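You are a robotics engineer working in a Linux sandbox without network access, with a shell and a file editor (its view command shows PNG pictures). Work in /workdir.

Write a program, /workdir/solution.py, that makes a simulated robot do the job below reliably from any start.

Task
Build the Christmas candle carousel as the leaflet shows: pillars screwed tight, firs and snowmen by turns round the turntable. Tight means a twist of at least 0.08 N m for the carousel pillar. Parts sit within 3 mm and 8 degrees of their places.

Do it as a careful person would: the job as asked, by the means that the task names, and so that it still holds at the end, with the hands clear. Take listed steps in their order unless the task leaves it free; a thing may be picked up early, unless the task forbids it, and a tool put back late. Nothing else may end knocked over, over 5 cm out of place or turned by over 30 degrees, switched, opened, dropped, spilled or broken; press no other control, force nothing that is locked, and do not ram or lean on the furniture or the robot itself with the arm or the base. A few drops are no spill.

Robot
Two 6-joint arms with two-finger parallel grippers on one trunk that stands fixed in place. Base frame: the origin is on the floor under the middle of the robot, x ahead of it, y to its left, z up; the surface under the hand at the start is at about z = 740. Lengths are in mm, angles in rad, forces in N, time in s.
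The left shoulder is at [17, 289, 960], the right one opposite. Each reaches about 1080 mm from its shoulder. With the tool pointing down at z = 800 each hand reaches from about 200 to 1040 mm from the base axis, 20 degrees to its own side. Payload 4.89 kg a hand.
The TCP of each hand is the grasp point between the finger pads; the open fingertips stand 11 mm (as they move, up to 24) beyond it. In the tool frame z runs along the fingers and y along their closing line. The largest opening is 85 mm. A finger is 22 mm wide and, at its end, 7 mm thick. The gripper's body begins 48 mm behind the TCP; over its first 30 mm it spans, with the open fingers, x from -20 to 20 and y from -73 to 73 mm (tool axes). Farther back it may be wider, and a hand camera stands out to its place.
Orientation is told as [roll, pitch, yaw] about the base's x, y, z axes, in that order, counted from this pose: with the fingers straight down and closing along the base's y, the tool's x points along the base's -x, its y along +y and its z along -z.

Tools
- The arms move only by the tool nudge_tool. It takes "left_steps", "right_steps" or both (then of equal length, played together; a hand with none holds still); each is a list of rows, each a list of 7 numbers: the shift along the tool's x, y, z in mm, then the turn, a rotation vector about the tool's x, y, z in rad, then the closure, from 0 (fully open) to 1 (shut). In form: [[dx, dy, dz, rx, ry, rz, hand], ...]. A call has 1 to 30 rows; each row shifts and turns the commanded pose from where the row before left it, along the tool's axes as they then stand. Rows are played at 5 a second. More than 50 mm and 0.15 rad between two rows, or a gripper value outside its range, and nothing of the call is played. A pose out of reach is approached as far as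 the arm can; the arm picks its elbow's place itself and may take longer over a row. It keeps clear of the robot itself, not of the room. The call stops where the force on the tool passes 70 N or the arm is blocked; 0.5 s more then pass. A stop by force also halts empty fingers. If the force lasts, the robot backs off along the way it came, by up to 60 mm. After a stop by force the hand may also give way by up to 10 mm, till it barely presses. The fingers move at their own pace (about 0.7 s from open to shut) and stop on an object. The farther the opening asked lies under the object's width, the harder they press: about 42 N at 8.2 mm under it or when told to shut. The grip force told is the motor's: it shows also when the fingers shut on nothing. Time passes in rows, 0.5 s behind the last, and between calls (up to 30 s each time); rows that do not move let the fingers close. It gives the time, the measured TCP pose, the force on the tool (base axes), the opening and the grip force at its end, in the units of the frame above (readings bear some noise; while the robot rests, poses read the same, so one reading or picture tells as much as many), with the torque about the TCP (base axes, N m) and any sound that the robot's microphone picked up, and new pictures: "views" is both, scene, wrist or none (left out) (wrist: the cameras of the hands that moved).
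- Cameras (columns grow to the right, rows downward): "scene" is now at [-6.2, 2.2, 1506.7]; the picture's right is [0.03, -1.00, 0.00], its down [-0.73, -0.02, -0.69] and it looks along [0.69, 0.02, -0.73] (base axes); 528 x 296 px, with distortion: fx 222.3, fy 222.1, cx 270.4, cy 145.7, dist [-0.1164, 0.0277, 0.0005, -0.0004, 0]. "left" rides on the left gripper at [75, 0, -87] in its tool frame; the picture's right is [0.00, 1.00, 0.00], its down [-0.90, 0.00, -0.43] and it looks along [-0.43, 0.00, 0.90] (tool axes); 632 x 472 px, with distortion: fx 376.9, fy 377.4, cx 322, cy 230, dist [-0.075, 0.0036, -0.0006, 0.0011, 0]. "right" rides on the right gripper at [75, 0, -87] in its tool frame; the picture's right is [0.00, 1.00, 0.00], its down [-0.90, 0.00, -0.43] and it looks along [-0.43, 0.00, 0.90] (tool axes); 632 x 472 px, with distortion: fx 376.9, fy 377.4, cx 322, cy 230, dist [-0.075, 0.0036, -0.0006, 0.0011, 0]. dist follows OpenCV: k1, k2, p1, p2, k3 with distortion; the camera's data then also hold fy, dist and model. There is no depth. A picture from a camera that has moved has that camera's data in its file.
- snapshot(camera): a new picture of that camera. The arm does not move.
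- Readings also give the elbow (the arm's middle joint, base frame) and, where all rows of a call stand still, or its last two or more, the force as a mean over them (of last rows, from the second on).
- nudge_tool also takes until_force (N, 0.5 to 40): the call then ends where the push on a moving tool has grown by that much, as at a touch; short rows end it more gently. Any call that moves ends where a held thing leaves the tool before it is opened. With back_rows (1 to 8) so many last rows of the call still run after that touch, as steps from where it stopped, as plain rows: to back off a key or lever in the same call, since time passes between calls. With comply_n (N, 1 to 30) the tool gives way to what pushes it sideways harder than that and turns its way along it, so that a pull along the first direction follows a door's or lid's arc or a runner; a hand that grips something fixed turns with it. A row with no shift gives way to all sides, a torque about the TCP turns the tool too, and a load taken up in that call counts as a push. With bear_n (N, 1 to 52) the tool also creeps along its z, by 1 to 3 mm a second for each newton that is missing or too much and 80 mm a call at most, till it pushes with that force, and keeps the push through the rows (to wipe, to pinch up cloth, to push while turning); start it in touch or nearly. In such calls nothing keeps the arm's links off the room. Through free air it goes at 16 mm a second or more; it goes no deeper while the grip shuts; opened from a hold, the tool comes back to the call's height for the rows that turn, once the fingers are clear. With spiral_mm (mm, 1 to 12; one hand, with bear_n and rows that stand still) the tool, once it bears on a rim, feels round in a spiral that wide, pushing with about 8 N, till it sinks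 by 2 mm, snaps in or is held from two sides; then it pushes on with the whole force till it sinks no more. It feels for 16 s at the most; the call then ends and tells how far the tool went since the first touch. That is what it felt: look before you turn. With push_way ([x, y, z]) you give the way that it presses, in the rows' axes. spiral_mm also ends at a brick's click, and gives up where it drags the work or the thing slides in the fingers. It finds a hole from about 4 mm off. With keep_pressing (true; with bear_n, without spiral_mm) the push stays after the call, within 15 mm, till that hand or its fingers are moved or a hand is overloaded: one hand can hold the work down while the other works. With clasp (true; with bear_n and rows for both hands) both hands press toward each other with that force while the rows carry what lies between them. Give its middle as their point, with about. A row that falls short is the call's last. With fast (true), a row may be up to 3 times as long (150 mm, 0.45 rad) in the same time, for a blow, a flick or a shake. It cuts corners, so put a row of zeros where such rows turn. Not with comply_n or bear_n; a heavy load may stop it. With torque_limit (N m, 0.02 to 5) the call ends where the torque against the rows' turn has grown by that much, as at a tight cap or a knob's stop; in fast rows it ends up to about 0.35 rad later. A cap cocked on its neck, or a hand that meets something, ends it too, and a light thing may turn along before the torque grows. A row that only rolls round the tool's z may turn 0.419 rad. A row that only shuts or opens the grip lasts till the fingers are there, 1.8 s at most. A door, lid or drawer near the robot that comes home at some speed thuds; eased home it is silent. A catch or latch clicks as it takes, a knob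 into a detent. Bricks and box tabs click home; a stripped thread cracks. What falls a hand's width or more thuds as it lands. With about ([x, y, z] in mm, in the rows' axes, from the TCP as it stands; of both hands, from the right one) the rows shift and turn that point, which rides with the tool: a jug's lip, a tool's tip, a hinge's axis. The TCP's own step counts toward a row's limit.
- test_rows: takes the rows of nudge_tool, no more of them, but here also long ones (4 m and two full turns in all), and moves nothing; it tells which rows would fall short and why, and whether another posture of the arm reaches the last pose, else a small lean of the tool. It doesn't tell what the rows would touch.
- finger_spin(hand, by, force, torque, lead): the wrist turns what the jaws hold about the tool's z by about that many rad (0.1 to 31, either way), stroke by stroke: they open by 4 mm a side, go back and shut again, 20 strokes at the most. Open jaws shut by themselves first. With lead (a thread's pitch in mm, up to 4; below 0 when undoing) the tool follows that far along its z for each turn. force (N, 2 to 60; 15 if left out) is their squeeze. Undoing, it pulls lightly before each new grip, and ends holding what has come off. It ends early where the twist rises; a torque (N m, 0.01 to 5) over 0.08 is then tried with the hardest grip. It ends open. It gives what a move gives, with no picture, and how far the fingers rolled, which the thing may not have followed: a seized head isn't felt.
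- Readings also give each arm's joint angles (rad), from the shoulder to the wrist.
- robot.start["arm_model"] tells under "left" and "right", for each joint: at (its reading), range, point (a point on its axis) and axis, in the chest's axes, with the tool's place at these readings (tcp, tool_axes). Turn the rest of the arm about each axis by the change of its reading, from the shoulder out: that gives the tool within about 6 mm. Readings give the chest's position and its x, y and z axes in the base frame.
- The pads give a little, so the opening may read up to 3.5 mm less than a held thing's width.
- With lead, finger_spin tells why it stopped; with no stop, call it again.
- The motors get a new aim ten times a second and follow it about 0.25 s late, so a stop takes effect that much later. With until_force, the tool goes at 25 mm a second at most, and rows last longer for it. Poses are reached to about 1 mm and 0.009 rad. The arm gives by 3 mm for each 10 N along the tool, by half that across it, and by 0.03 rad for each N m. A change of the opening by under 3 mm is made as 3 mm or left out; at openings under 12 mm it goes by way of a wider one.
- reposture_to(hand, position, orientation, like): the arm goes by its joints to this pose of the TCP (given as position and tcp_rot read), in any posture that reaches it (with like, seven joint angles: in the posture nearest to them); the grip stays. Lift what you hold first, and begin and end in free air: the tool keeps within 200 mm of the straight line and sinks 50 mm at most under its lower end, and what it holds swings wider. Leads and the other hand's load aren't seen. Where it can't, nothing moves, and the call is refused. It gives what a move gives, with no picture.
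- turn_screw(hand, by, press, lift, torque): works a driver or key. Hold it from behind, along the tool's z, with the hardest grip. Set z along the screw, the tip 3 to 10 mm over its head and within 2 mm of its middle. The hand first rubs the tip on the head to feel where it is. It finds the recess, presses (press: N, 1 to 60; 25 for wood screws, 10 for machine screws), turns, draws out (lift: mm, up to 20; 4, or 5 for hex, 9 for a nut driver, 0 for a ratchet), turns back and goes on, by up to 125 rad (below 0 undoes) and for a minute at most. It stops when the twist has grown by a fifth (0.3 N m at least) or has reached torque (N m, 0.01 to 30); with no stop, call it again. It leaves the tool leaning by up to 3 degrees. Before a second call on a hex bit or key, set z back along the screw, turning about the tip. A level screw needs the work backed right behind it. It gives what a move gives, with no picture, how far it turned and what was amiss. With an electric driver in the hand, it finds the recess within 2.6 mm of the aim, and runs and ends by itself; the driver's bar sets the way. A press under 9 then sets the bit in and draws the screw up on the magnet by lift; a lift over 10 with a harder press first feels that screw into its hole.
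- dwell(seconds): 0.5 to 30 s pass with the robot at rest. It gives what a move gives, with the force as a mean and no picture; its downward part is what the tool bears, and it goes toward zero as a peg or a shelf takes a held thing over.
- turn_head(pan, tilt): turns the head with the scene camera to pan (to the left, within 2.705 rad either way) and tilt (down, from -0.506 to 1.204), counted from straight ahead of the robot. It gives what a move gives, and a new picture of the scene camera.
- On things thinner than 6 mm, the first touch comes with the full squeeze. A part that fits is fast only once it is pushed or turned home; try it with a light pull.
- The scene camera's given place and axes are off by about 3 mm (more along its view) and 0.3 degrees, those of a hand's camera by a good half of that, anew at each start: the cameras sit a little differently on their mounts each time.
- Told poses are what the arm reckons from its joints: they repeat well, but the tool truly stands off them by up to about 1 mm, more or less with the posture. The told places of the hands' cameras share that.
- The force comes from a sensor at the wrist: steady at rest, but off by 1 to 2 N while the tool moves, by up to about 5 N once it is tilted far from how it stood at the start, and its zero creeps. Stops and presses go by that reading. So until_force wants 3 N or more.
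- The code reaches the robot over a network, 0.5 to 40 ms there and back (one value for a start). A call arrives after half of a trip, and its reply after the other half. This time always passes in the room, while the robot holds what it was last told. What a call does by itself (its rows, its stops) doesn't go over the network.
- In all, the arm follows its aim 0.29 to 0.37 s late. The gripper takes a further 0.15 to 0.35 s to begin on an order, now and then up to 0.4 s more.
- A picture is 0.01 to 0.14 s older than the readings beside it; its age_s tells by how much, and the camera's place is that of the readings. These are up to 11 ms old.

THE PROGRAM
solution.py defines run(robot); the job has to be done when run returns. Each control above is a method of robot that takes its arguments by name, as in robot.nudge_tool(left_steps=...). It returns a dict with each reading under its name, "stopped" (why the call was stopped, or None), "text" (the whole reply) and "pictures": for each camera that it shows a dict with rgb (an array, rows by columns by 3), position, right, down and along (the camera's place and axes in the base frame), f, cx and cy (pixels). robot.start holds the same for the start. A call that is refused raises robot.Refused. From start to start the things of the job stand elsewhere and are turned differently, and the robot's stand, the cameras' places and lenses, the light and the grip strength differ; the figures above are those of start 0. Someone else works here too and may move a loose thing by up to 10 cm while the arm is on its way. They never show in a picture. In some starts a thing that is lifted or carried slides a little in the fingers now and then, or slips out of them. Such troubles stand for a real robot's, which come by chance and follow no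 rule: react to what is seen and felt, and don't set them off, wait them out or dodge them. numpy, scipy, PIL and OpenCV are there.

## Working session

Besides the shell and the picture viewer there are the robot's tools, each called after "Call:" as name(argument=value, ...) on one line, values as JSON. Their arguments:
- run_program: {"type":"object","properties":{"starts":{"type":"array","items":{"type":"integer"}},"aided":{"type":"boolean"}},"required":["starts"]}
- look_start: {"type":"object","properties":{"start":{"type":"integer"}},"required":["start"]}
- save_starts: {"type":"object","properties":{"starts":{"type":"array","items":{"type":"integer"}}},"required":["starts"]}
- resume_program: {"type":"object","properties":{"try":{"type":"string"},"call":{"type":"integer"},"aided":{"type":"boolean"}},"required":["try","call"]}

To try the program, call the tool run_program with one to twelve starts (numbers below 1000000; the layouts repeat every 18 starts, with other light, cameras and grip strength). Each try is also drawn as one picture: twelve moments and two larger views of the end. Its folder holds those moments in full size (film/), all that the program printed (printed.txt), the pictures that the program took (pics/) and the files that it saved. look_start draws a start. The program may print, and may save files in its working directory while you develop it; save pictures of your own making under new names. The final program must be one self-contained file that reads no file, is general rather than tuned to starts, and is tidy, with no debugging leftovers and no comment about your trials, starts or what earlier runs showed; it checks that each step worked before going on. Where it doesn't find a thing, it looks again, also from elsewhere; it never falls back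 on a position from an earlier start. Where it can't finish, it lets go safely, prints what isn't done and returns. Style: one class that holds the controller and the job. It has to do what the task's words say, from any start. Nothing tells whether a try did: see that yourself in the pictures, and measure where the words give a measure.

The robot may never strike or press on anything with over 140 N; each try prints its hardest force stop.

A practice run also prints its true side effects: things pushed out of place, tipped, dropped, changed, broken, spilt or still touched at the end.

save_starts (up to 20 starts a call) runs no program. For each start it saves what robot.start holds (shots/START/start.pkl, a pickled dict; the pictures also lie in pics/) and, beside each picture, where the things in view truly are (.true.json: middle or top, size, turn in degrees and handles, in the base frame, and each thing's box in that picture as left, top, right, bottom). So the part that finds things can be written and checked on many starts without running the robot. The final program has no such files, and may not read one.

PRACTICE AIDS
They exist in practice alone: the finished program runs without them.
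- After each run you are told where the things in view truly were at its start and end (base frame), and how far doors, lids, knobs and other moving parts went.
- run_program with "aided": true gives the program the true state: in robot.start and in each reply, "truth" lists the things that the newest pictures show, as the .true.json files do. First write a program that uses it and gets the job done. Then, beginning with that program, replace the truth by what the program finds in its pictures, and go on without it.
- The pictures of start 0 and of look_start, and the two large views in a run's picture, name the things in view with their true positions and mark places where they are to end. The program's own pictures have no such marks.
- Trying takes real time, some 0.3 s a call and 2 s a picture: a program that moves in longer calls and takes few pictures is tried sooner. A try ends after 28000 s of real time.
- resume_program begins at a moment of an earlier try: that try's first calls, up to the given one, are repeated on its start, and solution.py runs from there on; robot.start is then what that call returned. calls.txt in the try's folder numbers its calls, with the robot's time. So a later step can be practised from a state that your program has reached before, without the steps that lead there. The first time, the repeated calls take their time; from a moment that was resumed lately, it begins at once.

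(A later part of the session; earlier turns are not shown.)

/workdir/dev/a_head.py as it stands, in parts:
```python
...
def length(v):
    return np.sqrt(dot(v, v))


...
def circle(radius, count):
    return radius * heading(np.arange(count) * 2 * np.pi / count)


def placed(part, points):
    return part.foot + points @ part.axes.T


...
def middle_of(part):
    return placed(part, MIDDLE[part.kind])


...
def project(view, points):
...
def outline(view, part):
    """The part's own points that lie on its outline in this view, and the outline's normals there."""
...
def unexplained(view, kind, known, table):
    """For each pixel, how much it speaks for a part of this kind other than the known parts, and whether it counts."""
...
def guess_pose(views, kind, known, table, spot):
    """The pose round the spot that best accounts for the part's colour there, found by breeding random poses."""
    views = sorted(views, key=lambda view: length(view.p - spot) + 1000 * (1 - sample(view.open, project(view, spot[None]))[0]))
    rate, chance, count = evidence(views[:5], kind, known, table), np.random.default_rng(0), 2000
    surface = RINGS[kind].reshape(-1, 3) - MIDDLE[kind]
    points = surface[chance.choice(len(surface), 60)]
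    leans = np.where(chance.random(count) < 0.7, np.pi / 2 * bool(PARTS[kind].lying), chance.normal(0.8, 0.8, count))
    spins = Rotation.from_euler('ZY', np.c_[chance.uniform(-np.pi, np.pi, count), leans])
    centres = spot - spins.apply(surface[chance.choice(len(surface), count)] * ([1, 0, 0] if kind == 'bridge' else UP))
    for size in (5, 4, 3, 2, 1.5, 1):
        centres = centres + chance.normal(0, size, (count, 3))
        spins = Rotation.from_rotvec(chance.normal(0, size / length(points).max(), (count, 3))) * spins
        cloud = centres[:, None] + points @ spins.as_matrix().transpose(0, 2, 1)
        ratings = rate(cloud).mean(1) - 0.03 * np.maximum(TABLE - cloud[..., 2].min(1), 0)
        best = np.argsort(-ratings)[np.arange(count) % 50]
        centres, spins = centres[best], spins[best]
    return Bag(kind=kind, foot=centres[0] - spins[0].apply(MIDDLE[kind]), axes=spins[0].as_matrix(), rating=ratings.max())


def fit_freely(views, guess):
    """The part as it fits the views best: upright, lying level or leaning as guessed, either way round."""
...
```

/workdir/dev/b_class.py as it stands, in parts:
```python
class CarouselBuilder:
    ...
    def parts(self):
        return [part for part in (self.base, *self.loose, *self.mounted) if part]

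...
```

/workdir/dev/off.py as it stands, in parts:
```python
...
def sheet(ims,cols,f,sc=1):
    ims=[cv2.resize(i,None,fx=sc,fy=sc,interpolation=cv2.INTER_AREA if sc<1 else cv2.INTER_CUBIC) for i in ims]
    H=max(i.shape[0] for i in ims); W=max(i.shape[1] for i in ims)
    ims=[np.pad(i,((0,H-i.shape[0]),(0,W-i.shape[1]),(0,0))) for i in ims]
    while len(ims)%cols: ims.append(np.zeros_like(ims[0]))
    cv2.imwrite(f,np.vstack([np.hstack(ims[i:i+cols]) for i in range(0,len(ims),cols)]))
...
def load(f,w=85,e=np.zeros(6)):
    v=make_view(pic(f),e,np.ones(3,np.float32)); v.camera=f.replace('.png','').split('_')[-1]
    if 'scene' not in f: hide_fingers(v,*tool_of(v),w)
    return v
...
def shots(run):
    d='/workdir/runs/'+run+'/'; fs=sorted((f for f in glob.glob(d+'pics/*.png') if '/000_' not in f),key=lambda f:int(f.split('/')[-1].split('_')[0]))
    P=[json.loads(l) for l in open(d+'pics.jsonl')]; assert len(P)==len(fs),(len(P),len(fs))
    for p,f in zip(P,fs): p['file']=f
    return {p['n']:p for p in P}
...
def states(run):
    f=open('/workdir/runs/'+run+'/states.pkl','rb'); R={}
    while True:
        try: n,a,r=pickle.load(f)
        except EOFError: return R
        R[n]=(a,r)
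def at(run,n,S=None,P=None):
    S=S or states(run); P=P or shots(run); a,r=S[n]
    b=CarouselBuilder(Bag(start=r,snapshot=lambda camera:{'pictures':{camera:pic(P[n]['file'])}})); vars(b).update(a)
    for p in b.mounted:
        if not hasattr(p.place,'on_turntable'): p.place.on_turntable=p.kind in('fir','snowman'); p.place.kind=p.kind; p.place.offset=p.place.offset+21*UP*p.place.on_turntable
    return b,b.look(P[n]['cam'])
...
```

```bash
cd /workdir && cat dev/c_dbg.py; cat dev/off.py; cat dev/mk.sh; cat dev/lg.sh
```

```text
import json, time, traceback, pickle, copy, sys
LATE=0.62
INJECT={'pillar':.3,'turntable':.5,'fir':.5,'snowman':.5,'candle':.4}      # chance that the debug harness lets a carried part fall
MOST_INJECTED=4
MODE='full'
class Dbg(CarouselBuilder):
    LIMIT=12
    def __init__(s,robot):
        super().__init__(robot); s.f=open('log.txt','w'); s.depth=0; s.truth=[]; s.n=0; s.all=[]; s.bad=0; s.npic=0; s.g=open('pics.jsonl','w'); s.states=open('states.pkl','wb'); s.why=''
        s.rng=np.random.default_rng(int(abs(robot.start['pictures']['scene']['rgb'].astype(int).sum()))); s.injected=0; s.kinds=[]; s.inj_ok=False
        class P:
            def __getattr__(_,name):
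                fn=getattr(robot,name)
                if name in('start','Refused'): return fn
                def call(**k):
                    o=fn(**k); s.n+=1
                    if o.get('truth') and name=='snapshot':
                        s.truth=o['truth']; s.all=(s.all+[s.truth])[-8:]
                    if name=='snapshot':
                        why=[]; fr=sys._getframe(2)
                        while fr and len(why)<5:
                            if fr.f_code.co_name not in why and fr.f_code.co_name not in('<listcomp>','g'): why.append(fr.f_code.co_name)
                            fr=fr.f_back
                        s.npic+=1
                        print(json.dumps(dict(n=s.n,t=s.readings['t'],why=why[0],whys=why,cam=k['camera'],w=s.readings.get(k['camera']+'_width'),held=s.held and s.held.kind,truth=o.get('truth'))),file=s.g,flush=True)
                        pickle.dump((s.n,{a:b for a,b in vars(s).items() if a in('opening','mount','gains','front','base','loose','mounted','held','places','clutter','failures','base_drawn')},{a:b for a,b in s.readings.items() if a not in('pictures','text','truth')}),s.states); s.states.flush()
                    extra=[l for l in o['text'].split('\n') if not l.startswith(('t:','left_','right_','chest','head','left joints','right joints')) and name!='snapshot' and l and 'changed by as much' not in l and 'torque grew' not in l and not l.startswith(('hardest press','stops so far'))]
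                    extra=[l for l in extra if not l.startswith(('bear_n','spiral','feeling'))] if 'bear_n' in k else extra
                    if extra: s.log('!!',str(extra)[:260],*([s.held.kind,'from',s.held.origin,'at',np.array(o[s.held.hand+'_position'])] if s.held else []))
                    return o
                return call
        s.robot=P()
    def log(s,*a):
        print(f'{s.n:4d} {s.readings["t"]:6.1f}','  '*s.depth,*[np.round(x,1 if isinstance(x,np.ndarray) else 2).tolist() if isinstance(x,(np.ndarray,float,np.floating)) else x for x in a],file=s.f,flush=True)
    def true(s,p,wide=False):
        T=[t for tr in (s.all[-3:][::-1] if wide else [s.truth]) for t in tr if p.kind in t['name']]
        if not T: return ''
        mid=placed(p,RINGS[p.kind][-1,0,2]/2*UP); t=min(T,key=lambda t:length(np.array(t['centre'])-mid))
        return f"true d{np.round(np.array(t['centre'])-mid,1).tolist()} z{t['foot_top_z'][0]} tilt{t['tilt']} yaw{t['yaw']}"
    def sight(s,v,p):
        a=p.foot.copy(); LAST.clear()
        try: super().sight(v,p)
        finally: s.log('sight',p.kind,p.foot,'moved',p.foot-a,LAST,s.true(p))
    def sight_base(s,v):
        a=s.base.foot.copy(); y=yaw_of(s.base); LAST.clear()
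        try: return super().sight_base(v)
        finally: s.log('base',s.base.foot,np.degrees(yaw_of(s.base)),'moved',s.base.foot-a,np.degrees(yaw_of(s.base)-y),LAST)
    def sight_carried(s,v,*k):
        LAST.clear()
        try: return super().sight_carried(v,*k)
        finally: s.log('held',s.held.kind,'d',s.carried().foot-s.carried(s.held.as_taken).foot,'w',s.readings[s.held.hand+'_width'],LAST,s.true(s.carried()))
    def sight_turntable(s,v):
        t=s.turntable(); y=yaw_of(t); LAST.clear()
        try: super().sight_turntable(v)
        finally: s.log('sockets',np.degrees(wrap(yaw_of(t)-y)),np.degrees(yaw_of(t)),LAST,s.true(t))
    def settle(s,h,point,it):
        n=s.n; super().settle(h,point,it); p,A=s.tool(h); s.log('settle',s.n-n,point-p-A@it)
    def sink(s,h,spec):
        super().sink(h,spec); s.log('sink',s.held.kind,s.height(),'seat',spec.seat,'entry',spec.entry)
    def push_down(s,h,rows,**k):
        a=s.carried().foot; super().push_down(h,rows,**k); s.log('feel' if 'spiral_mm' in k else 'push',s.held.kind,s.height(),s.carried().foot-a)
    def twist(s,sw,angle,pace,**k):
        f=s.readings[sw.hand+'_force'][2]; r=super().twist(sw,angle,pace,**k)
        if angle>0: s.log('twist',angle,r,'press',f,s.readings[sw.hand+'_ft_torque'][2])
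        return r
    def torque(s,h):
        r=super().torque(h); s.log('torque',r); return r
    def plan(s,*a):
        t=time.time(); r=super().plan(*a); r and s.log('plan',a[1].kind,r.take[:3],'tight'*(r.spare<10),'across'*abs(r.grip.across),'bank%.1f'%r.grip.bank if r.grip.bank else '',r and (r.hand,r.grip.tilt,r.grip.height,r.grip.offset,round(float(r.worth),1),np.round([*r.take[3:],*r.put[3:]],2).tolist()),time.time()-t); return r
    def plan_sweep(s,*a):
        r=super().plan_sweep(*a); s.log('sweep',r.hand,r.grip.tilt,r.low,r.high); return r
    def take_stock(s,v):
        r=super().take_stock(v)
        def err(p): return int(min([length(np.array(t['centre'][:2])-placed(p,RINGS[p.kind][-1,0,2]/2*UP)[:2]) for T in s.all for t in T if p.kind in t['name']],default=-1))
        s.log('stock',len(v),r,' '.join(f'{p.kind[:4]}({p.foot[0]:.0f},{p.foot[1]:.0f},{p.foot[2]:.0f})e{err(p)}' for p in s.loose if err(p)>6 or p.foot[2]>741),len(s.clutter),'lacking',s.lacking())
        pickle.dump((s.table,s.room),open('room.pkl','wb')); return r
    def calibrate(s,h):
        LAST.clear(); r=super().calibrate(h); s.log('calib',h,s.mount[h][:3],s.mount[h][3:]*1e3,s.base.foot,LAST); return r
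    def search(s,v,kind):
        T={t['name']:t for tr in s.all for t in tr if kind in t['name']}
        s.log('search',kind,[(np.round(t['centre']).astype(int).tolist(),t['tilt']) for t in T.values()]); t=time.time(); s.depth+=1
        try: return super().search(v,kind)
        finally: s.depth-=1
    def identify(s,kind,spot):
        FREE.clear(); r=super().identify(kind,spot); p=FREE[-1]
        s.log('identify',kind,spot,r,'mid',middle_of(p),'lean',np.degrees(lean_of(p)),'bearing',np.degrees(bearing(long_axis(p))),'sup',p.support,s.true(p,True)); return r
    def in_place(s,v,p):
        LAST.clear(); r=super().in_place(v,p)
        if r<0.55: s.log('in_place',p.kind,float(r),LAST,s.true(p,True))
        return r
    def move_clear(s,hand,goal):
        if s.held and s.held.hand==hand and s.inj_ok:
            s.inj_ok=False
            g=within_reach(hand,unwound(hand,goal))[0]; load=balls_of(s.held)
            st=s.route(hand,s.pose(hand),g,s.readings[hand+'_width'],np.vstack([load,load-np.r_[LONGEST_SLIDE*s.tool(hand)[1][2],0]]))
            if st is not None:
                P=np.vstack([leg(hand,a,b,15,.135) for a,b in zip(st,st[1:]) if length(a-b)>1e-3]); k=s.rng.integers(max(1,int(LATE*len(P))),len(P))
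                s.play(hand,s.steps_through(hand,P[:k])); c=s.carried(); s.log('INJECT',c.kind,c.foot); s.injected+=1; s.kinds.append(c.kind)
                s.held=None; s.set_opening(hand,s.readings[hand+'_width']+12); s.play(hand,[np.zeros(6)]*3); s.set_opening(hand,0)
                raise Setback('the %s slipped out'%c.kind)
        return super().move_clear(hand,goal)
    def mount_part(s,part,place,plan):
        s.inj_ok=s.injected<MOST_INJECTED and part.kind not in s.kinds and s.rng.random()<INJECT.get(part.kind,0)
        try: return super().mount_part(part,place,plan)
        finally: s.inj_ok=False
def step(name):
    def g(s,*a):
        s.log('STEP',name,getattr(a[0][0] if isinstance(a[0],list) else a[0],'kind','') if a else ''); s.depth+=1
        try: return getattr(CarouselBuilder,name)(s,*a)
        except Setback as e:
            if not hasattr(e,'told'):
                e.told=True; s.log('SETBACK',e); s.bad+=1
                if s.bad>=s.LIMIT+s.injected: raise RuntimeError('too many setbacks')
            raise
        finally: s.depth-=1
    setattr(Dbg,name,g)
for n in('survey','fill','tidy','screw_tight','inspect','restand','relay','present','stand_back','free_hands','draw_base_nearer','make_room'): step(n)
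LAST={}; FREE=[]
def spy(name):
    fn=globals()[name]
    def g(*a,**k):
        r=fn(*a,**k)
        if name=='fit_freely': FREE.append(r); return r
        LAST[name[4:7]]=max(round(float(r.support),2),LAST.get(name[4:7],0))
        if hasattr(r,'shown'): LAST['n'+name[4]]=int(r.shown)
        return r
    globals()[name]=g
for n in('fit_outline','fit_cups','fit_sockets','fit_freely'): spy(n)
def drops(b):
    b.survey(); b.places=b.list_places()
    for kind in b.rng.permutation(['pillar','candle','fir','snowman','finial','turntable','candle','pillar','bridge'])[:MOST_INJECTED]:
        for attempt in range(4):
            try:
                if attempt: b.free_hands(); b.survey()
                else:
                    part=[p for p in b.loose if p.kind==kind and stands(p)][0]
                    goal=[b.seat_of(q) for q in b.places if q.kind==('candle' if kind in('fir','snowman') else kind)][0]; goal.kind=kind
                    plan=b.plan(b.takes(part,'mount',False),goal,10)
                    if not plan: break
                    b.log('STEP drop',kind); b.take(part,plan); b.inj_ok=True
                    b.travel(plan.hand,raised(plan.put,60+b.rng.random()*60))
                for p in list(b.loose):
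                    if not stands(p) or length(balls_of(p)[:,:2]-b.base.foot[:2]).min()<85: b.tidy([p])
                for p in list(b.loose):
                    if not stands(p): b.tidy([p])
                break
            except Setback as e:
                if not hasattr(e,'told'): b.log('SETBACK',e)
            except IndexError: break
    b.stand_back()
def run(robot):
    b=Dbg(robot)
    try: drops(b) if MODE=='drops' else b.build()
    except Exception as e:
        b.log('FAILED',traceback.format_exc()[-900:]); print('FAILED',repr(e))
    b.log('END')
import json,glob,cv2,numpy as np,sys,time
exec(open('/workdir/dev/a_head.py').read()+open('/workdir/dev/b_class.py').read())
np.set_printoptions(precision=2,suppress=True,linewidth=160)
def pic(f):
    f=f.replace('.png',''); d=json.load(open(f+'.json')); d['rgb']=cv2.imread(f+'.png')[...,::-1].copy(); return d
COL={'table':(90,50,20),'red':(0,0,255),'green':(0,220,0),'plain':(255,255,255),'brown':(20,70,140),'wood':(120,200,230),'brass':(0,255,255)}
def classes(v):
    im=np.zeros(v.rgb.shape,np.uint8)
    for k,c in COL.items(): im[v.masks[k]>.5]=c
    return im
def sheet(ims,cols,f,sc=1):
    ims=[cv2.resize(i,None,fx=sc,fy=sc,interpolation=cv2.INTER_AREA if sc<1 else cv2.INTER_CUBIC) for i in ims]
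    H=max(i.shape[0] for i in ims); W=max(i.shape[1] for i in ims)
    ims=[np.pad(i,((0,H-i.shape[0]),(0,W-i.shape[1]),(0,0))) for i in ims]
    while len(ims)%cols: ims.append(np.zeros_like(ims[0]))
    cv2.imwrite(f,np.vstack([np.hstack(ims[i:i+cols]) for i in range(0,len(ims),cols)]))
def tool_of(v):
    Rc=np.array([[0,1,0],[-.90,0,-.43],[-.43,0,.90]]).T; u,_,vt=np.linalg.svd(Rc); A=v.told_R@(u@vt).T
    return v.told_p-A@np.array([75.7,-.6,-87.2]),A
def load(f,w=85,e=np.zeros(6)):
    v=make_view(pic(f),e,np.ones(3,np.float32)); v.camera=f.replace('.png','').split('_')[-1]
    if 'scene' not in f: hide_fingers(v,*tool_of(v),w)
    return v
def thing_of(t,z=0):
    k=[k for k in PARTS if k in t['name']][0]
    return Bag(kind=k,foot=np.r_[t['centre'][:2],t['foot_top_z'][0]+z],axes=turn(UP*np.radians(t['yaw'])))
def overlay(v,r,size=40):
    uv=project(v,placed(r,outline(v,r)[0])); c=((uv.min(0)+uv.max(0))/2).astype(int); size=max(size,int((uv.max(0)-uv.min(0)).max()/2+20)); k=280/size
    M=np.array([[k,0,-(c[0]-size)*k],[0,k,-(c[1]-size)*k]],float)
    im=cv2.warpAffine(np.clip(255*(v.rgb/255)**.7,0,255).astype(np.uint8)[...,::-1].copy(),M,(560,560),flags=cv2.INTER_CUBIC)
    for q in uv: cv2.circle(im,tuple(np.round(M@np.r_[q,1]).astype(int).tolist()),1,(255,0,255),-1)
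    return im[::-1,::-1].copy()
def stub():
    st={'t':0}
    for h,s in SIDE.items(): st.update({h+'_position':[480,500*s,1080],h+'_tcp_rot':[0,0,0],h+'_width':85})
    return CarouselBuilder(Bag(start=st))
def shots(run):
    d='/workdir/runs/'+run+'/'; fs=sorted((f for f in glob.glob(d+'pics/*.png') if '/000_' not in f),key=lambda f:int(f.split('/')[-1].split('_')[0]))
    P=[json.loads(l) for l in open(d+'pics.jsonl')]; assert len(P)==len(fs),(len(P),len(fs))
    for p,f in zip(P,fs): p['file']=f
    return {p['n']:p for p in P}
import pickle
def states(run):
    f=open('/workdir/runs/'+run+'/states.pkl','rb'); R={}
    while True:
        try: n,a,r=pickle.load(f)
        except EOFError: return R
        R[n]=(a,r)
def at(run,n,S=None,P=None):
    S=S or states(run); P=P or shots(run); a,r=S[n]
    b=CarouselBuilder(Bag(start=r,snapshot=lambda camera:{'pictures':{camera:pic(P[n]['file'])}})); vars(b).update(a)
    for p in b.mounted:
        if not hasattr(p.place,'on_turntable'): p.place.on_turntable=p.kind in('fir','snowman'); p.place.kind=p.kind; p.place.offset=p.place.offset+21*UP*p.place.on_turntable
    return b,b.look(P[n]['cam'])
def restock(run,b):
    S=states(run); P=shots(run); ns=[n for n in P if P[n]['why'] in('overview','look_from','look_at')][:14]
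    V=[remount(at(run,n,S,P)[1],b.mount[P[n]['cam']]) for n in ns]
    c=stub(); c.front=b.front; c.take_stock(V); b.clutter,b.room=c.clutter,c.room; return V
def topview(b,f,extra=()):
    im=np.full((800,1300,3),255,np.uint8)
    for B,c in((b.obstacles(),None),*extra):
        for x,y,z,r in B[B[:,2].argsort()]:
            h=int(np.clip((z-740)*1.2,0,255)); cv2.circle(im,(int(650-y),int(1200-x)),int(r),c or (255-h,120,h),1 if c else -1)
    cv2.imwrite(f,im)
cd /workdir; if [ "$1" = final ]; then cat dev/a_head.py dev/b_class.py > solution.py; else cat dev/a_head.py dev/b_class.py dev/c_dbg.py > solution.py; fi; python3 -c "import solution"
awk -v a=$2 -v b=$3 '$1>=a && $1<=b' /workdir/runs/$1/log.txt | grep -v "!! \['hardest press" | sed "s/'out': //; s/'no': /n/; s/'cup': /c/; s/'nc': /n/; s/  */ /g" | cut -c1-${4:-170}
```

```bash
cd /workdir && sh dev/lg.sh 022_start109 200 330 200 | head -50; python3 - <<'E'
exec(open('dev/off.py').read())
P=shots('022_start109')
print([(n,p['why'],p['whys'][1:4]) for n,p in P.items() if 225<n<320])
E
```

```text
 201 413.4 sight turntable [898.3, -162.6, 740.0] moved [-4.2, -0.1, 0.0] {0.94, n250, 'soc': 0.24} true d[-0.3, -0.4, 0.1] z740.0 tilt0 yaw-79.0
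 205 420.3 settle 2 [-0.5, 0.4, -0.1]
 208 423.4 held turntable d [0.1, 0.2, -0.0] w 4.9 {0.9, n240} true d[-0.6, -0.6, 0.8] z778.0 tilt0 yaw-78.0
 209 432.7 INJECT turntable [787.4, 5.8, 967.4]
 210 432.7 !! ['heard: thud']
 212 436.6 SETBACK the turntable slipped out
 212 436.6 STEP free_hands 
 212 436.6 STEP survey 
 231 466.8 stock 8 True cand(588,-140,744)e2 snow(1008,250,740)e389 1054 lacking ['turntable']
 231 466.8 STEP inspect 
 238 484.8 base [822.6, 34.4, 740.2] 84.24 moved [2.6, 1.4, 0.2] 0.01 {0.73, n802, c0.99, n421}
 244 496.5 identify snowman [1007.5, 250.0, 767.8] False mid [1020.1, 244.9, 765.0] lean 0.0 bearing 0.0 sup 0.18 true d[-400.1, -35.9, -13.3] z736.0 tilt90 yaw30.0
 244 496.5 search turntable [([622, 157, 765], 104)]
 250 512.4 identify turntable [1000.4, 419.5, 758.4] False mid [1004.3, 423.4, 765.6] lean 90.0 bearing 91.99 sup 0.09 true d[-382.2, -267.4, -0.6] z679.0 tilt104 yaw69.0
 256 525.4 identify turntable [993.5, -28.3, 802.9] False mid [985.7, -38.2, 818.0] lean 0.0 bearing 0.0 sup 0.08 true d[-363.7, 195.2, -54.0] z679.0 tilt104 yaw69.0
 263 542.5 identify turntable [562.0, 196.5, 779.3] False mid [576.4, 189.1, 779.1] lean 76.51 bearing 146.11 sup 0.16 true d[46.5, -32.7, -14.4] z679.0 tilt104 yaw69.0
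 263 542.5 search snowman [([668, 11, 767], 0)]
 269 560.1 identify snowman [620.0, 210.7, 750.0] True mid [621.1, 209.6, 750.7] lean 90.0 bearing 120.48 sup 0.7 true d[-1.5, 0.1, 0.3] z736.0 tilt90 yaw30.0
 286 587.2 stock 19 True cand(588,-140,744)e2 1131 lacking ['turntable', 'snowman']
 286 587.2 STEP inspect 
 293 608.2 base [822.6, 34.5, 739.9] 84.25 moved [0.6, -0.5, -0.1] 0.03 {0.74, n805, c0.97, n425}
 293 608.2 search turntable [([622, 157, 765], 104)]
 299 622.5 identify turntable [985.0, 435.9, 772.5] False mid [983.9, 464.0, 761.0] lean 96.94 bearing 94.58 sup 0.17 true d[-361.8, -308.1, 4.1] z679.0 tilt104 yaw69.0
 305 635.7 identify turntable [1009.7, -37.6, 801.6] False mid [1008.3, -64.0, 808.3] lean 0.0 bearing 0.0 sup 0.11 true d[-386.3, 221.0, -44.3] z679.0 tilt104 yaw69.0
 312 654.6 identify turntable [620.3, 160.2, 762.6] False mid [602.1, 171.6, 771.6] lean 104.11 bearing -33.79 sup 0.26 true d[19.1, -14.0, -6.4] z679.0 tilt104 yaw69.0
 312 654.6 search snowman [([668, 11, 767], 0)]
 318 672.0 identify snowman [622.6, 196.9, 767.9] True mid [621.0, 209.7, 751.2] lean 90.0 bearing 120.61 sup 0.65 true d[-1.4, -0.1, -0.2] z736.0 tilt90 yaw30.0
[(227, 'look_at', ['overview', 'survey', 'build']), (229, 'look_at', ['overview', 'survey', 'build']), (231, 'look_at', ['overview', 'survey', 'build']), (234, 'look_at', ['look_from', 'look_round', 'inspect']), (236, 'look_at', ['look_from', 'look_round', 'inspect']), (238, 'look_at', ['look_from', 'look_round', 'inspect']), (240, 'look_at', ['look_from', 'look_round', 'identify']), (242, 'look_at', ['look_from', 'look_round', 'identify']), (244, 'look_at', ['look_from', 'look_round', 'identify']), (246, 'look_at', ['look_from', 'look_round', 'identify']), (248, 'look_at', ['look_from', 'look_round', 'identify']),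 (250, 'look_at', ['look_from', 'look_round', 'identify']), (252, 'look_at', ['look_from', 'look_round', 'identify']), (254, 'look_at', ['look_from', 'look_round', 'identify']), (256, 'look_at', ['look_from', 'look_round', 'identify']), (259, 'look_at', ['look_from', 'look_round', 'identify']), (261, 'look_at', ['look_from', 'look_round', 'identify']), (263, 'look_at', ['look_from', 'look_round', 'identify']), (265, 'look_at', ['look_from', 'look_round', 'identify']), (267, 'look_at', ['look_from', 'look_round', 'identify']), (269, 'look_at', ['look_from', 'look_round', 'identify']), (271, 'look_at', ['overview', 'survey', 'build']), (273, 'look_at', ['overview', 'survey', 'build']), (275, 'look_at', ['overview', 'survey', 'build']), (277, 'look_at', ['overview', 'survey', 'build']), (280, 'look_at', ['overview', 'survey', 'build']), (282, 'look_at', ['overview', 'survey', 'build']), (284, 'look_at', ['overview', 'survey', 'build']), (286, 'look_at', ['overview', 'survey', 'build']), (289, 'look_at', ['look_from', 'look_round', 'inspect']), (291, 'look_at', ['look_from', 'look_round', 'inspect']), (293, 'look_at', ['look_from', 'look_round', 'inspect']), (295, 'look_at', ['look_from', 'look_round', 'identify']), (297, 'look_at', ['look_from', 'look_round', 'identify']), (299, 'look_at', ['look_from', 'look_round', 'identify']), (301, 'look_at', ['look_from', 'look_round', 'identify']), (303, 'look_at', ['look_from', 'look_round', 'identify']), (305, 'look_at', ['look_from', 'look_round', 'identify']), (308, 'look_at', ['look_from', 'look_round', 'identify']), (310, 'look_at', ['look_from', 'look_round', 'identify']), (312, 'look_at', ['look_from', 'look_round', 'identify']), (314, 'look_at', ['look_from', 'look_round', 'identify']), (316, 'look_at', ['look_from', 'look_round',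 'identify']), (318, 'look_at', ['look_from', 'look_round', 'identify'])]
```

```bash
cd /workdir && cat > /tmp/t1.py <<'E'
exec(open('dev/off.py').read())
import pickle
run='022_start109'
P=shots(run); S=states(run)
table,room=pickle.load(open('runs/'+run+'/room.pkl','rb'))
ims=[]
for ns,spot in (((259,261,263),[562.0,196.5,779.3]),((308,310,312),[620.3,160.2,762.6])):
    bv=[at(run,n,S,P) for n in ns]; b=bv[-1][0]; V=[v for _,v in bv]
    g=guess_pose(V,'turntable',b.parts(),table,np.array(spot))
    print(g.foot,g.axes[:,2],g.rating)
    for v in V:
        im=np.clip(v.rgb,0,255).astype(np.uint8)[...,::-1].copy()
        for q in project(v,placed(g,outline(v,g)[0])): cv2.circle(im,tuple(q.astype(int).tolist()),1,(255,0,255),-1)
        ims.append(im)
    if ns[0]==308:
        for v in V:
            u=unexplained(v,'turntable',b.parts(),table)[...,0]
            ims.append(cv2.cvtColor(np.uint8((u+1)*127),cv2.COLOR_GRAY2BGR))
print([t for t in P[312]['truth'] if 'turn' in t['name']])
sheet(ims,3,'/tmp/a.png',0.7)
E
python3 /tmp/t1.py
```

```text
[486.12 252.57 843.31] [ 0.73 -0.51 -0.47] 0.4982270300388336
[540.75 211.42 782.69] [ 0.82 -0.53 -0.2 ] 0.4902586340904236
[{'name': 'carousel turntable', 'centre': [622.0, 157.0, 765.0], 'size': [92.0, 92.0, 190.0], 'yaw': 69.0, 'tilt': 104, 'foot_top_z': [679.0, 850.0]}]
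```

View /tmp/a.png

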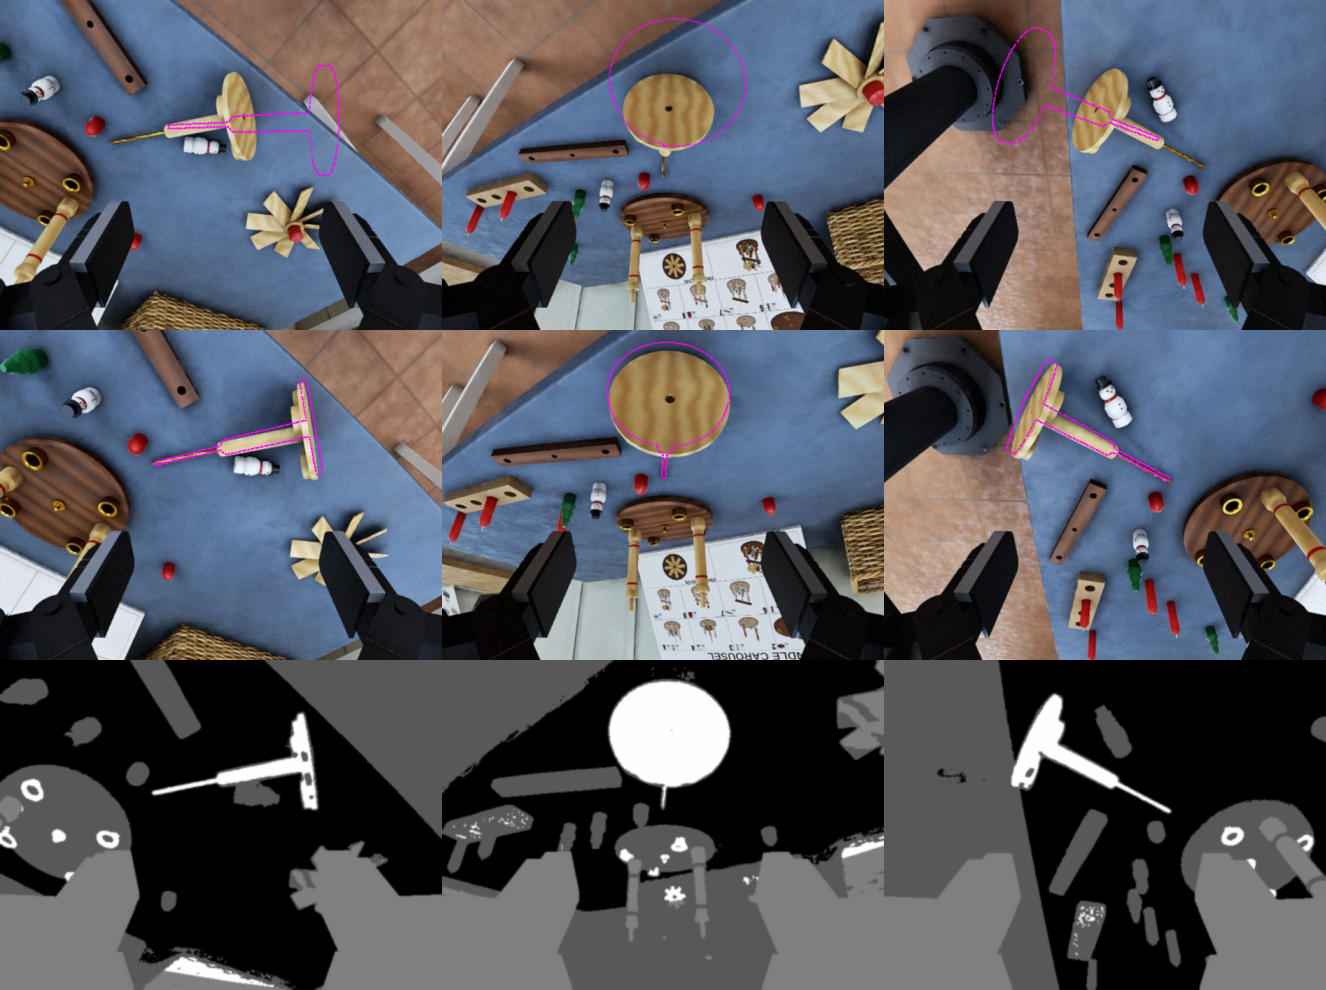

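```bash
cd /workdir && python3 - <<'E'
s=open('dev/a_head.py').read()
s=s.replace("""    points = surface[chance.choice(len(surface), 60)]
""","""    girth = length(surface[:, :2]) + 3
    points = surface[chance.choice(len(surface), 60, p=girth / girth.sum())]
""")
open('dev/a_head.py','w').write(s)
E
cat > /tmp/t1.py <<'E'
exec(open('dev/off.py').read())
import pickle
run='022_start109'
P=shots(run); S=states(run)
table,room=pickle.load(open('runs/'+run+'/room.pkl','rb'))
ims=[]
for ns,spot in (((259,261,263),[562.0,196.5,779.3]),((308,310,312),[620.3,160.2,762.6])):
    bv=[at(run,n,S,P) for n in ns]; b=bv[-1][0]; V=[v for _,v in bv]
    for d in ([0,0,0],[10,5,0],[-10,8,5],[5,-12,-8]):
        g=guess_pose(V,'turntable',b.parts(),table,np.array(spot)+d)
        f=fit_freely(V,g)
        print(middle_of(g),g.axes[:,2],round(g.rating,2),'fit',middle_of(f),f.axes[:,2],round(f.support,2))
    for v in V:
        im=np.clip(v.rgb,0,255).astype(np.uint8)[...,::-1].copy()
        for q in project(v,placed(f,outline(v,f)[0])): cv2.circle(im,tuple(q.astype(int).tolist()),1,(255,0,255),-1)
        ims.append(im)
sheet(ims,3,'/tmp/a.png',0.7)
E
time python3 /tmp/t1.py; cat dev/stest.py | head -40
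```

```text
[607.82 169.03 770.18] [ 0.81 -0.54 -0.24] 0.41 fit [621.71 158.66 765.85] [ 0.81 -0.54 -0.23] 0.86
[549.08 206.44 842.67] [-0.33  0.13  0.93] 0.4 fit [548.29 208.55 845.15] [-0.32  0.12  0.94] 0.18
[541.06 201.53 844.4 ] [-0.21 -0.24  0.95] 0.39 fit [538.95 206.67 846.59] [0. 0. 1.] 0.1
[606.17 169.59 770.17] [ 0.81 -0.54 -0.23] 0.4 fit [621.71 158.65 765.87] [ 0.81 -0.54 -0.23] 0.87
[622.81 157.17 765.8 ] [ 0.82 -0.54 -0.22] 0.55 fit [621.78 158.43 765.87] [ 0.81 -0.54 -0.23] 0.82
[620.65 158.51 767.71] [ 0.82 -0.53 -0.22] 0.46 fit [621.77 158.42 765.88] [ 0.81 -0.54 -0.23] 0.83
[623.63 157.2  764.55] [ 0.81 -0.54 -0.23] 0.54 fit [621.78 158.43 765.84] [ 0.81 -0.54 -0.23] 0.82
[622.87 158.29 765.12] [ 0.81 -0.54 -0.22] 0.55 fit [621.79 158.44 765.83] [ 0.81 -0.54 -0.23] 0.82
# offline replay of search / identify: stest.py run
exec(open('/workdir/dev/off.py').read())
def replay(run,only=None,first=3):
    S=states(run); P=shots(run); ns=list(P); table,room=pickle.load(open('/workdir/runs/'+run+'/room.pkl','rb'))
    import re
    L=open('/workdir/runs/'+run+'/log.txt').read().split('\n'); cnt={}
    for l in L:
        m=re.match(r' *(\d+) +\S+ +(search|identify) (\w+) (\[.*?\])',l)
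        if not m: continue
        n=int(m[1]); kind=m[3]
        if only and kind not in only: continue
        cnt[m[2],kind]=cnt.get((m[2],kind),0)+1
        if cnt[m[2],kind]>first: continue
        if m[2]=='identify':
            k=[q for q in ns if q<=n][-3:]; spot=np.array(eval(m[4])); b=at(run,k[-1],S,P)[0]; V=[at(run,q,S,P)[1] for q in k]
            t=time.time(); g=guess_pose(V,kind,b.parts(),table,spot); p=fit_freely(V,g)
            T=[t for q in k for t in P[q]['truth'] if kind in t['name']]; tr=min(T,key=lambda t:length(np.array(t['centre'])-spot)) if T else None
            print(run,n,'identify',kind,spot,'->',middle_of(p),'lean %.0f sup %.2f'%(np.degrees(lean_of(p)),p.support),tr and (tr['centre'],tr['tilt']),'%.1fs'%(time.time()-t))
        else:
            k=[q for q in ns if q<=n and P[q]['whys'][1:2]==['overview'] or q<=n and 'overview' in P[q]['whys']][-8:]
            nxt=[q for q in ns if q>n][0]; b=at(run,nxt,S,P)[0]; b.table=table; V=[at(run,q,S,P)[1] for q in k]
            out=[]; b.identify=lambda kind,spot: out.append(spot.round().tolist())
            t=time.time(); b.search(V,kind)
            T={tuple(t['centre']):t['tilt'] for q in k for t in P[q]['truth'] if kind in t['name']}
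            print(run,n,'search',kind,out,T,'%.1fs'%(time.time()-t))
if __name__=='__main__':
    for a in sys.argv[1:]:
        r,_,o=a.partition(':'); replay(r,o.split(',') if o else None,1)
real	0m24.677s
user	0m24.825s
sys	0m0.331s
```

```bash
cd /workdir && ls runs/ | tr '\n' ' ' | cut -c1-1500; echo; grep -l "search turntable\|search pillar\|search bridge\|search fan" runs/02*/log.txt | tr '\n' ' '
```

```text
002_start0 003_start0 004_start0 005_start0 006_start0 007_start0 008_start0 009_start0 010_start0 011_start18 011_start19 011_start20 011_start21 011_start22 011_start23 011_start26 011_start27 011_start35 012_start0 012_start19 012_start22 012_start23 013_start0 013_start19 013_start20 013_start22 013_start23 013_start24 013_start25 013_start27 014_start27 015_start0 015_start19 015_start21 015_start22 015_start23 015_start24 015_start25 015_start26 015_start28 015_start29 015_start30 015_start35 016_start36 016_start37 016_start38 016_start39 016_start40 016_start41 016_start42 016_start43 017_start44 017_start45 017_start46 017_start47 017_start48 017_start49 017_start50 017_start51 017_start52 017_start53 017_start56 017_start57 018_start54 018_start55 018_start58 018_start59 018_start60 018_start62 018_start66 018_start67 018_start69 018_start70 018_start71 018_start74 019_start72 019_start73 019_start75 019_start76 019_start77 019_start79 019_start80 019_start81 019_start82 019_start83 019_start86 019_start89 020_start107 020_start72 020_start75 020_start77 020_start80 020_start81 020_start83 020_start91 020_start92 020_start94 020_start96 020_start97 021_start100 021_start102 021_start103 021_start105 021_start107 021_start93 021_start94 021_start95 021_start98 021_start99 022_start108 022_start109 022_start110 022_start111 022_start114 022_start115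 022_start119 022_start122 022_start124 022_start125 

runs/020_start75/log.txt runs/020_start96/log.txt runs/021_start100/log.txt runs/021_start103/log.txt runs/021_start94/log.txt runs/021_start99/log.txt runs/022_start109/log.txt runs/022_start110/log.txt runs/022_start111/log.txt runs/022_start114/log.txt runs/022_start119/log.txt runs/022_start122/log.txt runs/022_start124/log.txt runs/022_start125/log.txt 
```

```bash
cd /workdir && (timeout 560 python3 dev/stest.py 022_start109 022_start110 022_start111 022_start114 > /tmp/s1.txt 2>&1 & timeout 560 python3 dev/stest.py 022_start119 022_start124 022_start125 021_start100 021_start103 021_start94 > /tmp/s2.txt 2>&1; wait); cut -c1-190 /tmp/s1.txt /tmp/s2.txt
```

```text
022_start109 64 search pillar [[990.0, -59.0, 816.0], [807.0, 210.0, 752.0], [854.0, 75.0, 794.0]] {(805.0, 211.0, 752.0): 90, (722.0, 252.0, 814.0): 0} 4.1s
022_start109 70 identify pillar [989.5 -60.7 811.9] -> [1007.58  -63.6   800.05] lean 34 sup 0.20 ([805.0, 211.0, 752.0], 90) 1.5s
022_start109 244 identify snowman [1007.5  250.   767.8] -> [1032.22  226.08  759.35] lean 80 sup 0.08 ([620.0, 209.0, 751.0], 90) 0.9s
022_start109 244 search turntable [[982.0, 437.0, 779.0], [956.0, 362.0, 820.0], [976.0, -53.0, 838.0]] {(622.0, 157.0, 765.0): 104} 2.6s
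022_start109 250 identify turntable [1000.4  419.5  758.4] -> [986.25 420.98 760.59] lean 90 sup 0.18 ([622.0, 157.0, 765.0], 104) 2.1s
022_start109 263 search snowman [[619.0, 211.0, 750.0], [1021.0, 147.0, 796.0], [621.0, 434.0, 773.0]] {(620.0, 209.0, 751.0): 90, (668.0, 11.0, 767.0): 0} 2.8s
022_start110 144 identify pillar [685.  142.5 814.9] -> [688.03 141.76 814.86] lean 0 sup 0.82 ([689.0, 141.0, 814.0], 0) 1.2s
022_start110 237 search turntable [[777.0, 28.0, 835.0], [915.0, -72.0, 841.0]] {(776.0, 30.0, 866.0): 0} 3.5s
022_start110 243 identify turntable [941.1 435.4 765.3] -> [946.07 441.45 782.16] lean 90 sup 0.12 ([776.0, 30.0, 866.0], 0) 2.2s
022_start110 376 search snowman [[746.0, -253.0, 751.0], [950.0, 128.0, 792.0], [906.0, 323.0, 781.0]] {(746.0, -254.0, 751.0): 90, (783.0, 91.0, 793.0): 0} 2.9s
022_start110 383 identify snowman [ 745.6 -253.5  750.2] -> [ 745.45 -254.49  751.23] lean 90 sup 0.88 ([746.0, -254.0, 751.0], 90) 1.2s
022_start110 462 search fir [[755.0, 27.0, 777.0], [725.0, 91.0, 981.0], [853.0, 182.0, 951.0]] {(782.0, 91.0, 794.0): 0, (747.0, 28.0, 777.0): 110} 2.1s
022_start110 468 identify fir [750.3  27.3 776.1] -> [745.38  28.14 777.54] lean 110 sup 0.64 ([747.0, 28.0, 777.0], 110) 1.1s
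022_start111 123 search pillar [[947.0, 4.0, 807.0], [643.0, 130.0, 828.0], [546.0, -131.0, 759.0]] {(753.0, 123.0, 833.0): 0, (642.0, 129.0, 832.0): 0} 3.1s
022_start111 129 identify pillar [643.3 130.7 828.8] -> [642.01 129.68 832.73] lean 0 sup 0.86 ([642.0, 129.0, 832.0], 0) 1.7s
022_start111 352 search fir [[655.0, 61.0, 780.0], [668.0, 213.0, 939.0], [586.0, 68.0, 933.0]] {(684.0, 148.0, 794.0): 0, (655.0, 61.0, 777.0): 68} 2.5s
022_start111 358 identify fir [657.4  60.7 773.4] -> [653.97  60.76 779.27] lean 68 sup 0.76 ([655.0, 61.0, 777.0], 68) 1.9s
022_start111 545 identify finial [927.5 305.  754.4] -> [927.17 302.86 754.37] lean 0 sup 0.92 ([927.0, 303.0, 754.0], 0) 1.3s
022_start114 127 search pillar [[784.0, 149.0, 763.0], [754.0, 84.0, 775.0]] {(849.0, 47.0, 833.0): 0, (784.0, 151.0, 764.0): 105} 4.1s
022_start114 133 identify pillar [784.1 150.  764.2] -> [784.15 149.43 765.4 ] lean 105 sup 0.81 ([784.0, 151.0, 764.0], 105) 2.3s
022_start114 236 search turntable [[783.0, 52.0, 855.0], [737.0, 30.0, 842.0], [814.0, 81.0, 764.0]] {(782.0, 53.0, 856.0): 0} 3.2s
022_start114 242 identify turntable [781.2  51.7 833.9] -> [781.85  51.13 855.23] lean 0 sup 0.85 ([782.0, 53.0, 856.0], 0) 2.5s
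022_start114 299 identify snowman [900.  560.  767.8] -> [901.5  577.89 758.85] lean 90 sup 0.20 ([678.0, -42.0, 751.0], 90) 1.3s
022_start114 299 search snowman [[678.0, -43.0, 751.0], [959.0, 130.0, 790.0], [525.0, 317.0, 767.0]] {(481.0, -136.0, 767.0): 0, (678.0, -42.0, 751.0): 90} 3.2s
022_start114 369 search fir [[814.0, 7.0, 775.0], [757.0, 80.0, 981.0]] {(813.0, 8.0, 777.0): 69, (650.0, -333.0, 768.0): 0} 1.7s
022_start114 375 identify fir [807.5   0.8 770.2] -> [813.4    6.58 778.21] lean 72 sup 0.70 ([813.0, 8.0, 777.0], 69) 1.4s
022_start119 215 search turntable [[997.0, 337.0, 773.0], [795.0, -104.0, 859.0], [943.0, -256.0, 850.0]] {(795.0, -104.0, 866.0): 0} 3.4s
022_start119 222 identify turntable [979.9 336.6 774.3] -> [994.44 348.09 778.39] lean 90 sup 0.11 ([795.0, -104.0, 866.0], 0) 2.0s
022_start119 331 search fir [[751.0, -258.0, 750.0], [855.0, -114.0, 968.0]] {(752.0, -257.0, 751.0): 102, (756.0, -350.0, 768.0): 0} 0.8s
022_start119 337 identify fir [ 751.  -257.9  750.9] -> [ 751.64 -257.85  750.24] lean 102 sup 0.76 ([752.0, -257.0, 751.0], 102) 0.9s
022_start119 406 search snowman [[855.0, -216.0, 750.0], [996.0, 222.0, 751.0], [572.0, -232.0, 797.0]] {(856.0, -217.0, 751.0): 90, (818.0, -18.0, 793.0): 0} 2.5s
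022_start119 412 identify snowman [ 856.2 -215.5  750.1] -> [ 855.16 -216.52  751.11] lean 90 sup 0.92 ([856.0, -217.0, 751.0], 90) 0.9s
022_start119 564 identify candle [585.  330.  771.1] -> [584.38 329.58 771.13] lean 0 sup 0.95 ([586.0, 330.0, 771.0], 0) 0.8s
022_start124 64 search pillar [[884.0, 2.0, 841.0], [876.0, -61.0, 768.0], [844.0, 2.0, 777.0]] {(884.0, 3.0, 845.0): 0, (839.0, 198.0, 814.0): 0} 3.9s
022_start124 70 identify pillar [884.6   2.2 839.2] -> [884.22   2.82 845.45] lean 0 sup 0.83 ([884.0, 3.0, 845.0], 0) 1.3s
022_start124 253 search turntable [[978.0, 332.0, 786.0], [819.0, -80.0, 836.0], [848.0, -44.0, 770.0]] {(820.0, -78.0, 866.0): 0} 3.2s
022_start124 260 identify turntable [997.8 336.9 758.9] -> [999.54 342.23 770.17] lean 90 sup 0.12 ([820.0, -78.0, 866.0], 0) 2.4s
022_start124 403 identify snowman [935.  465.  767.8] -> [963.64 481.32 745.46] lean 90 sup 0.25 ([830.0, -19.0, 793.0], 0) 1.0s
022_start124 403 search snowman [[813.0, -112.0, 782.0], [711.0, 252.0, 758.0], [574.0, -244.0, 767.0]] {(812.0, -113.0, 785.0): 0, (830.0, -19.0, 793.0): 0} 3.1s
022_start124 489 search fir [[731.0, -269.0, 750.0]] {(829.0, -19.0, 794.0): 0, (730.0, -269.0, 751.0): 102} 1.2s
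022_start124 495 identify fir [ 730.2 -268.3  751.1] -> [ 730.59 -269.02  750.23] lean 100 sup 0.85 ([730.0, -269.0, 751.0], 102) 1.7s
022_start125 134 search pillar [[696.0, -178.0, 759.0], [952.0, 63.0, 830.0], [819.0, 121.0, 815.0]] {(879.0, 127.0, 833.0): 0, (952.0, 65.0, 832.0): 0} 2.8s
022_start125 141 identify pillar [ 687.3 -178.5  755.7] -> [ 708.9  -174.47  752.65] lean 90 sup 0.29 ([952.0, 65.0, 832.0], 0) 1.7s
022_start125 323 identify snowman [717.5  62.5 767.8] -> [719.64  60.36 751.11] lean 90 sup 0.91 ([720.0, 59.0, 751.0], 90) 1.0s
022_start125 396 search fir [[808.0, 70.0, 784.0], [801.0, 99.0, 932.0]] {(809.0, 71.0, 786.0): 0, (890.0, -234.0, 768.0): 0} 1.1s
022_start125 402 identify fir [808.5  72.8 781.3] -> [809.06  71.59 785.92] lean 0 sup 0.91 ([809.0, 71.0, 786.0], 0) 0.9s
022_start125 539 search candle [[1043.0, 168.0, 750.0], [887.0, 153.0, 989.0], [837.0, 131.0, 959.0]] {(1046.0, 165.0, 748.0): 90, (664.0, -77.0, 771.0): 0, (794.0, -268.0, 771.0): 0, (746.0
022_start125 545 identify candle [1042.5  169.6  748.9] -> [1046.11  164.99  748.68] lean 90 sup 0.94 ([1046.0, 165.0, 748.0], 90) 1.1s
021_start100 67 identify finial [710.  257.5 754.4] -> [713.88 254.69 754.37] lean 0 sup 0.92 ([713.0, 255.0, 754.0], 0) 1.0s
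021_start100 67 search pillar [[680.0, 201.0, 752.0], [730.0, 4.0, 820.0], [819.0, 72.0, 790.0]] {(679.0, 201.0, 752.0): 90, (801.0, 271.0, 814.0): 0} 3.4s
021_start100 73 identify pillar [679.9 200.8 751. ] -> [679.88 200.29 752.55] lean 90 sup 0.91 ([679.0, 201.0, 752.0], 90) 1.4s
021_start100 526 identify bridge [582.5 127.5 746. ] -> [478.41 100.77 749.01] lean 0 sup 0.09 ([581.0, 127.0, 746.0], 0) 0.8s
021_start100 621 identify fan [577.5 320.  770.2] -> [575.47 317.58 770.16] lean 0 sup 0.60 ([574.0, 318.0, 760.0], 0) 0.3s
021_start103 414 identify bridge [717.5 172.5 746. ] -> [718.61 173.02 746.  ] lean 0 sup 1.00 ([719.0, 172.0, 746.0], 180) 0.7s
021_start103 479 identify finial [ 695.  -237.5  754.4] -> [ 695.7  -237.62  754.37] lean 0 sup 0.96 ([696.0, -239.0, 754.0], 0) 0.8s
021_start103 554 search fan [[822.0, 57.0, 974.0], [838.0, 84.0, 939.0], [877.0, 131.0, 957.0]] {(826.0, 56.0, 951.0): 0} 2.2s
021_start103 560 identify fan [825.3  56.8 960.5] -> [826.23  56.99 960.88] lean 0 sup 0.58 ([826.0, 56.0, 951.0], 0) 0.3s
021_start94 380 identify bridge [585.   77.5 746. ] -> [585.05  77.46 746.  ] lean 0 sup 1.00 ([586.0, 77.0, 746.0], 0) 0.8s
021_start94 473 search fan [[936.0, 168.0, 769.0], [769.0, 120.0, 765.0], [644.0, 30.0, 967.0]] {(588.0, 282.0, 760.0): 180} 2.1s
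021_start94 479 identify fan [930.2 165.2 770.9] -> [930.47 165.53 772.78] lean 0 sup 0.21 ([588.0, 282.0, 760.0], 180) 0.3s
```

```bash
cd /workdir && grep -h "identify bridge" runs/02*/log.txt runs/019*/log.txt | cut -c1-200; cat > /tmp/t2.py <<'E'
exec(open('dev/off.py').read())
import pickle
run='021_start100'
P=shots(run); S=states(run)
table,room=pickle.load(open('runs/'+run+'/room.pkl','rb'))
ns=[q for q in P if q<=526][-3:]; spot=np.array([582.5,127.5,746])
bv=[at(run,n,S,P) for n in ns]; b=bv[-1][0]; V=[v for _,v in bv]
ims=[]
for d in ([0,0,0],[10,5,0],[-10,8,5],[5,-12,-8]):
    g=guess_pose(V,'bridge',b.parts(),table,np.array(spot)+d)
    f=fit_freely(V,g)
    print(middle_of(g),g.axes[:,0],round(g.rating,2),'fit',middle_of(f),f.axes[:,2],round(f.support,2))
for v in V: ims.append(np.clip(v.rgb,0,255).astype(np.uint8)[...,::-1].copy())
for v in V:
    u=unexplained(v,'bridge',b.parts(),table)[...,0]
    ims.append(cv2.cvtColor(np.uint8((u+1)*127),cv2.COLOR_GRAY2BGR))
sheet(ims,3,'/tmp/a.png',0.6)
E
python3 /tmp/t2.py
```

```text
 486 1043.3    identify bridge [622.5, 30.0, 746.0] True mid [621.7, 28.4, 746.0] lean 0.0 bearing 60.24 sup 0.9 true d[-1.7, -0.4, 0.0] z740.0 tilt0 yaw60.0
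 526  973.5    identify bridge [582.5, 127.5, 746.0] True mid [582.1, 126.6, 746.0] lean 0.0 bearing 35.43 sup 0.99 true d[-1.1, 0.4, 0.0] z740.0 tilt0 yaw36.0
 378  729.6    identify bridge [587.5, -55.0, 746.0] True mid [588.7, -53.8, 746.0] lean 0.0 bearing 56.54 sup 1.02 true d[0.3, 0.8, 0.0] z740.0 tilt0 yaw-124.0
 414  840.5    identify bridge [717.5, 172.5, 746.0] True mid [718.6, 173.0, 746.0] lean 0.0 bearing 35.54 sup 1.0 true d[0.4, -1.0, 0.0] z740.0 tilt180 yaw-144.0
 511 1014.3    identify bridge [772.5, 222.5, 746.0] True mid [772.4, 223.1, 746.0] lean 0.0 bearing 27.15 sup 1.0 true d[0.6, -1.1, 0.0] z740.0 tilt0 yaw27.0
 424  892.8    identify bridge [655.0, 50.0, 746.0] True mid [656.1, 50.6, 746.0] lean 0.0 bearing 105.1 sup 1.01 true d[-1.1, -0.6, 0.0] z740.0 tilt0 yaw-75.0
 394  790.2    identify bridge [612.5, 5.0, 746.0] True mid [616.8, 6.2, 746.0] lean 0.0 bearing 179.19 sup 0.97 true d[1.2, -0.2, 0.0] z740.0 tilt0 yaw-1.0
 380  767.6    identify bridge [585.0, 77.5, 746.0] True mid [585.1, 77.5, 746.0] lean 0.0 bearing 84.1 sup 1.01 true d[0.9, -0.5, 0.0] z740.0 tilt0 yaw84.0
 390  782.1    identify bridge [645.0, -25.0, 746.0] True mid [645.2, -24.7, 746.0] lean 0.0 bearing 101.83 sup 0.89 true d[-0.2, -0.3, 0.0] z740.0 tilt0 yaw-78.0
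 425  848.0    identify bridge [795.0, -172.5, 746.0] True mid [794.7, -172.5, 746.0] lean 0.0 bearing 121.48 sup 0.96 true d[0.3, -0.5, 0.0] z740.0 tilt0 yaw-59.0
 381  780.8    identify bridge [617.5, 37.5, 746.0] True mid [617.5, 36.8, 746.0] lean 0.0 bearing 80.62 sup 0.96 true d[-1.5, 0.2, 0.0] z740.0 tilt0 yaw81.0
 520 1029.7    identify bridge [477.5, -145.0, 746.0] True mid [477.4, -144.5, 746.0] lean 0.0 bearing 89.05 sup 1.0 true d[1.6, 0.5, 0.0] z740.0 tilt0 yaw89.0
[483.15 100.05 752.22] [ 0.99  0.14 -0.05] 0.38 fit [478.41 100.77 749.01] [0. 0. 1.] 0.09
[585.01 127.92 747.53] [-0.83 -0.56  0.  ] 0.34 fit [582.11 126.55 746.  ] [0. 0. 1.] 0.99
[473.41 102.13 751.39] [1.   0.04 0.03] 0.4 fit [469.31 106.46 751.64] [0. 0. 1.] 0.14
[485.82  95.87 746.82] [0.98 0.19 0.  ] 0.36 fit [478.83  97.82 746.  ] [0. 0. 1.] 0.09
```

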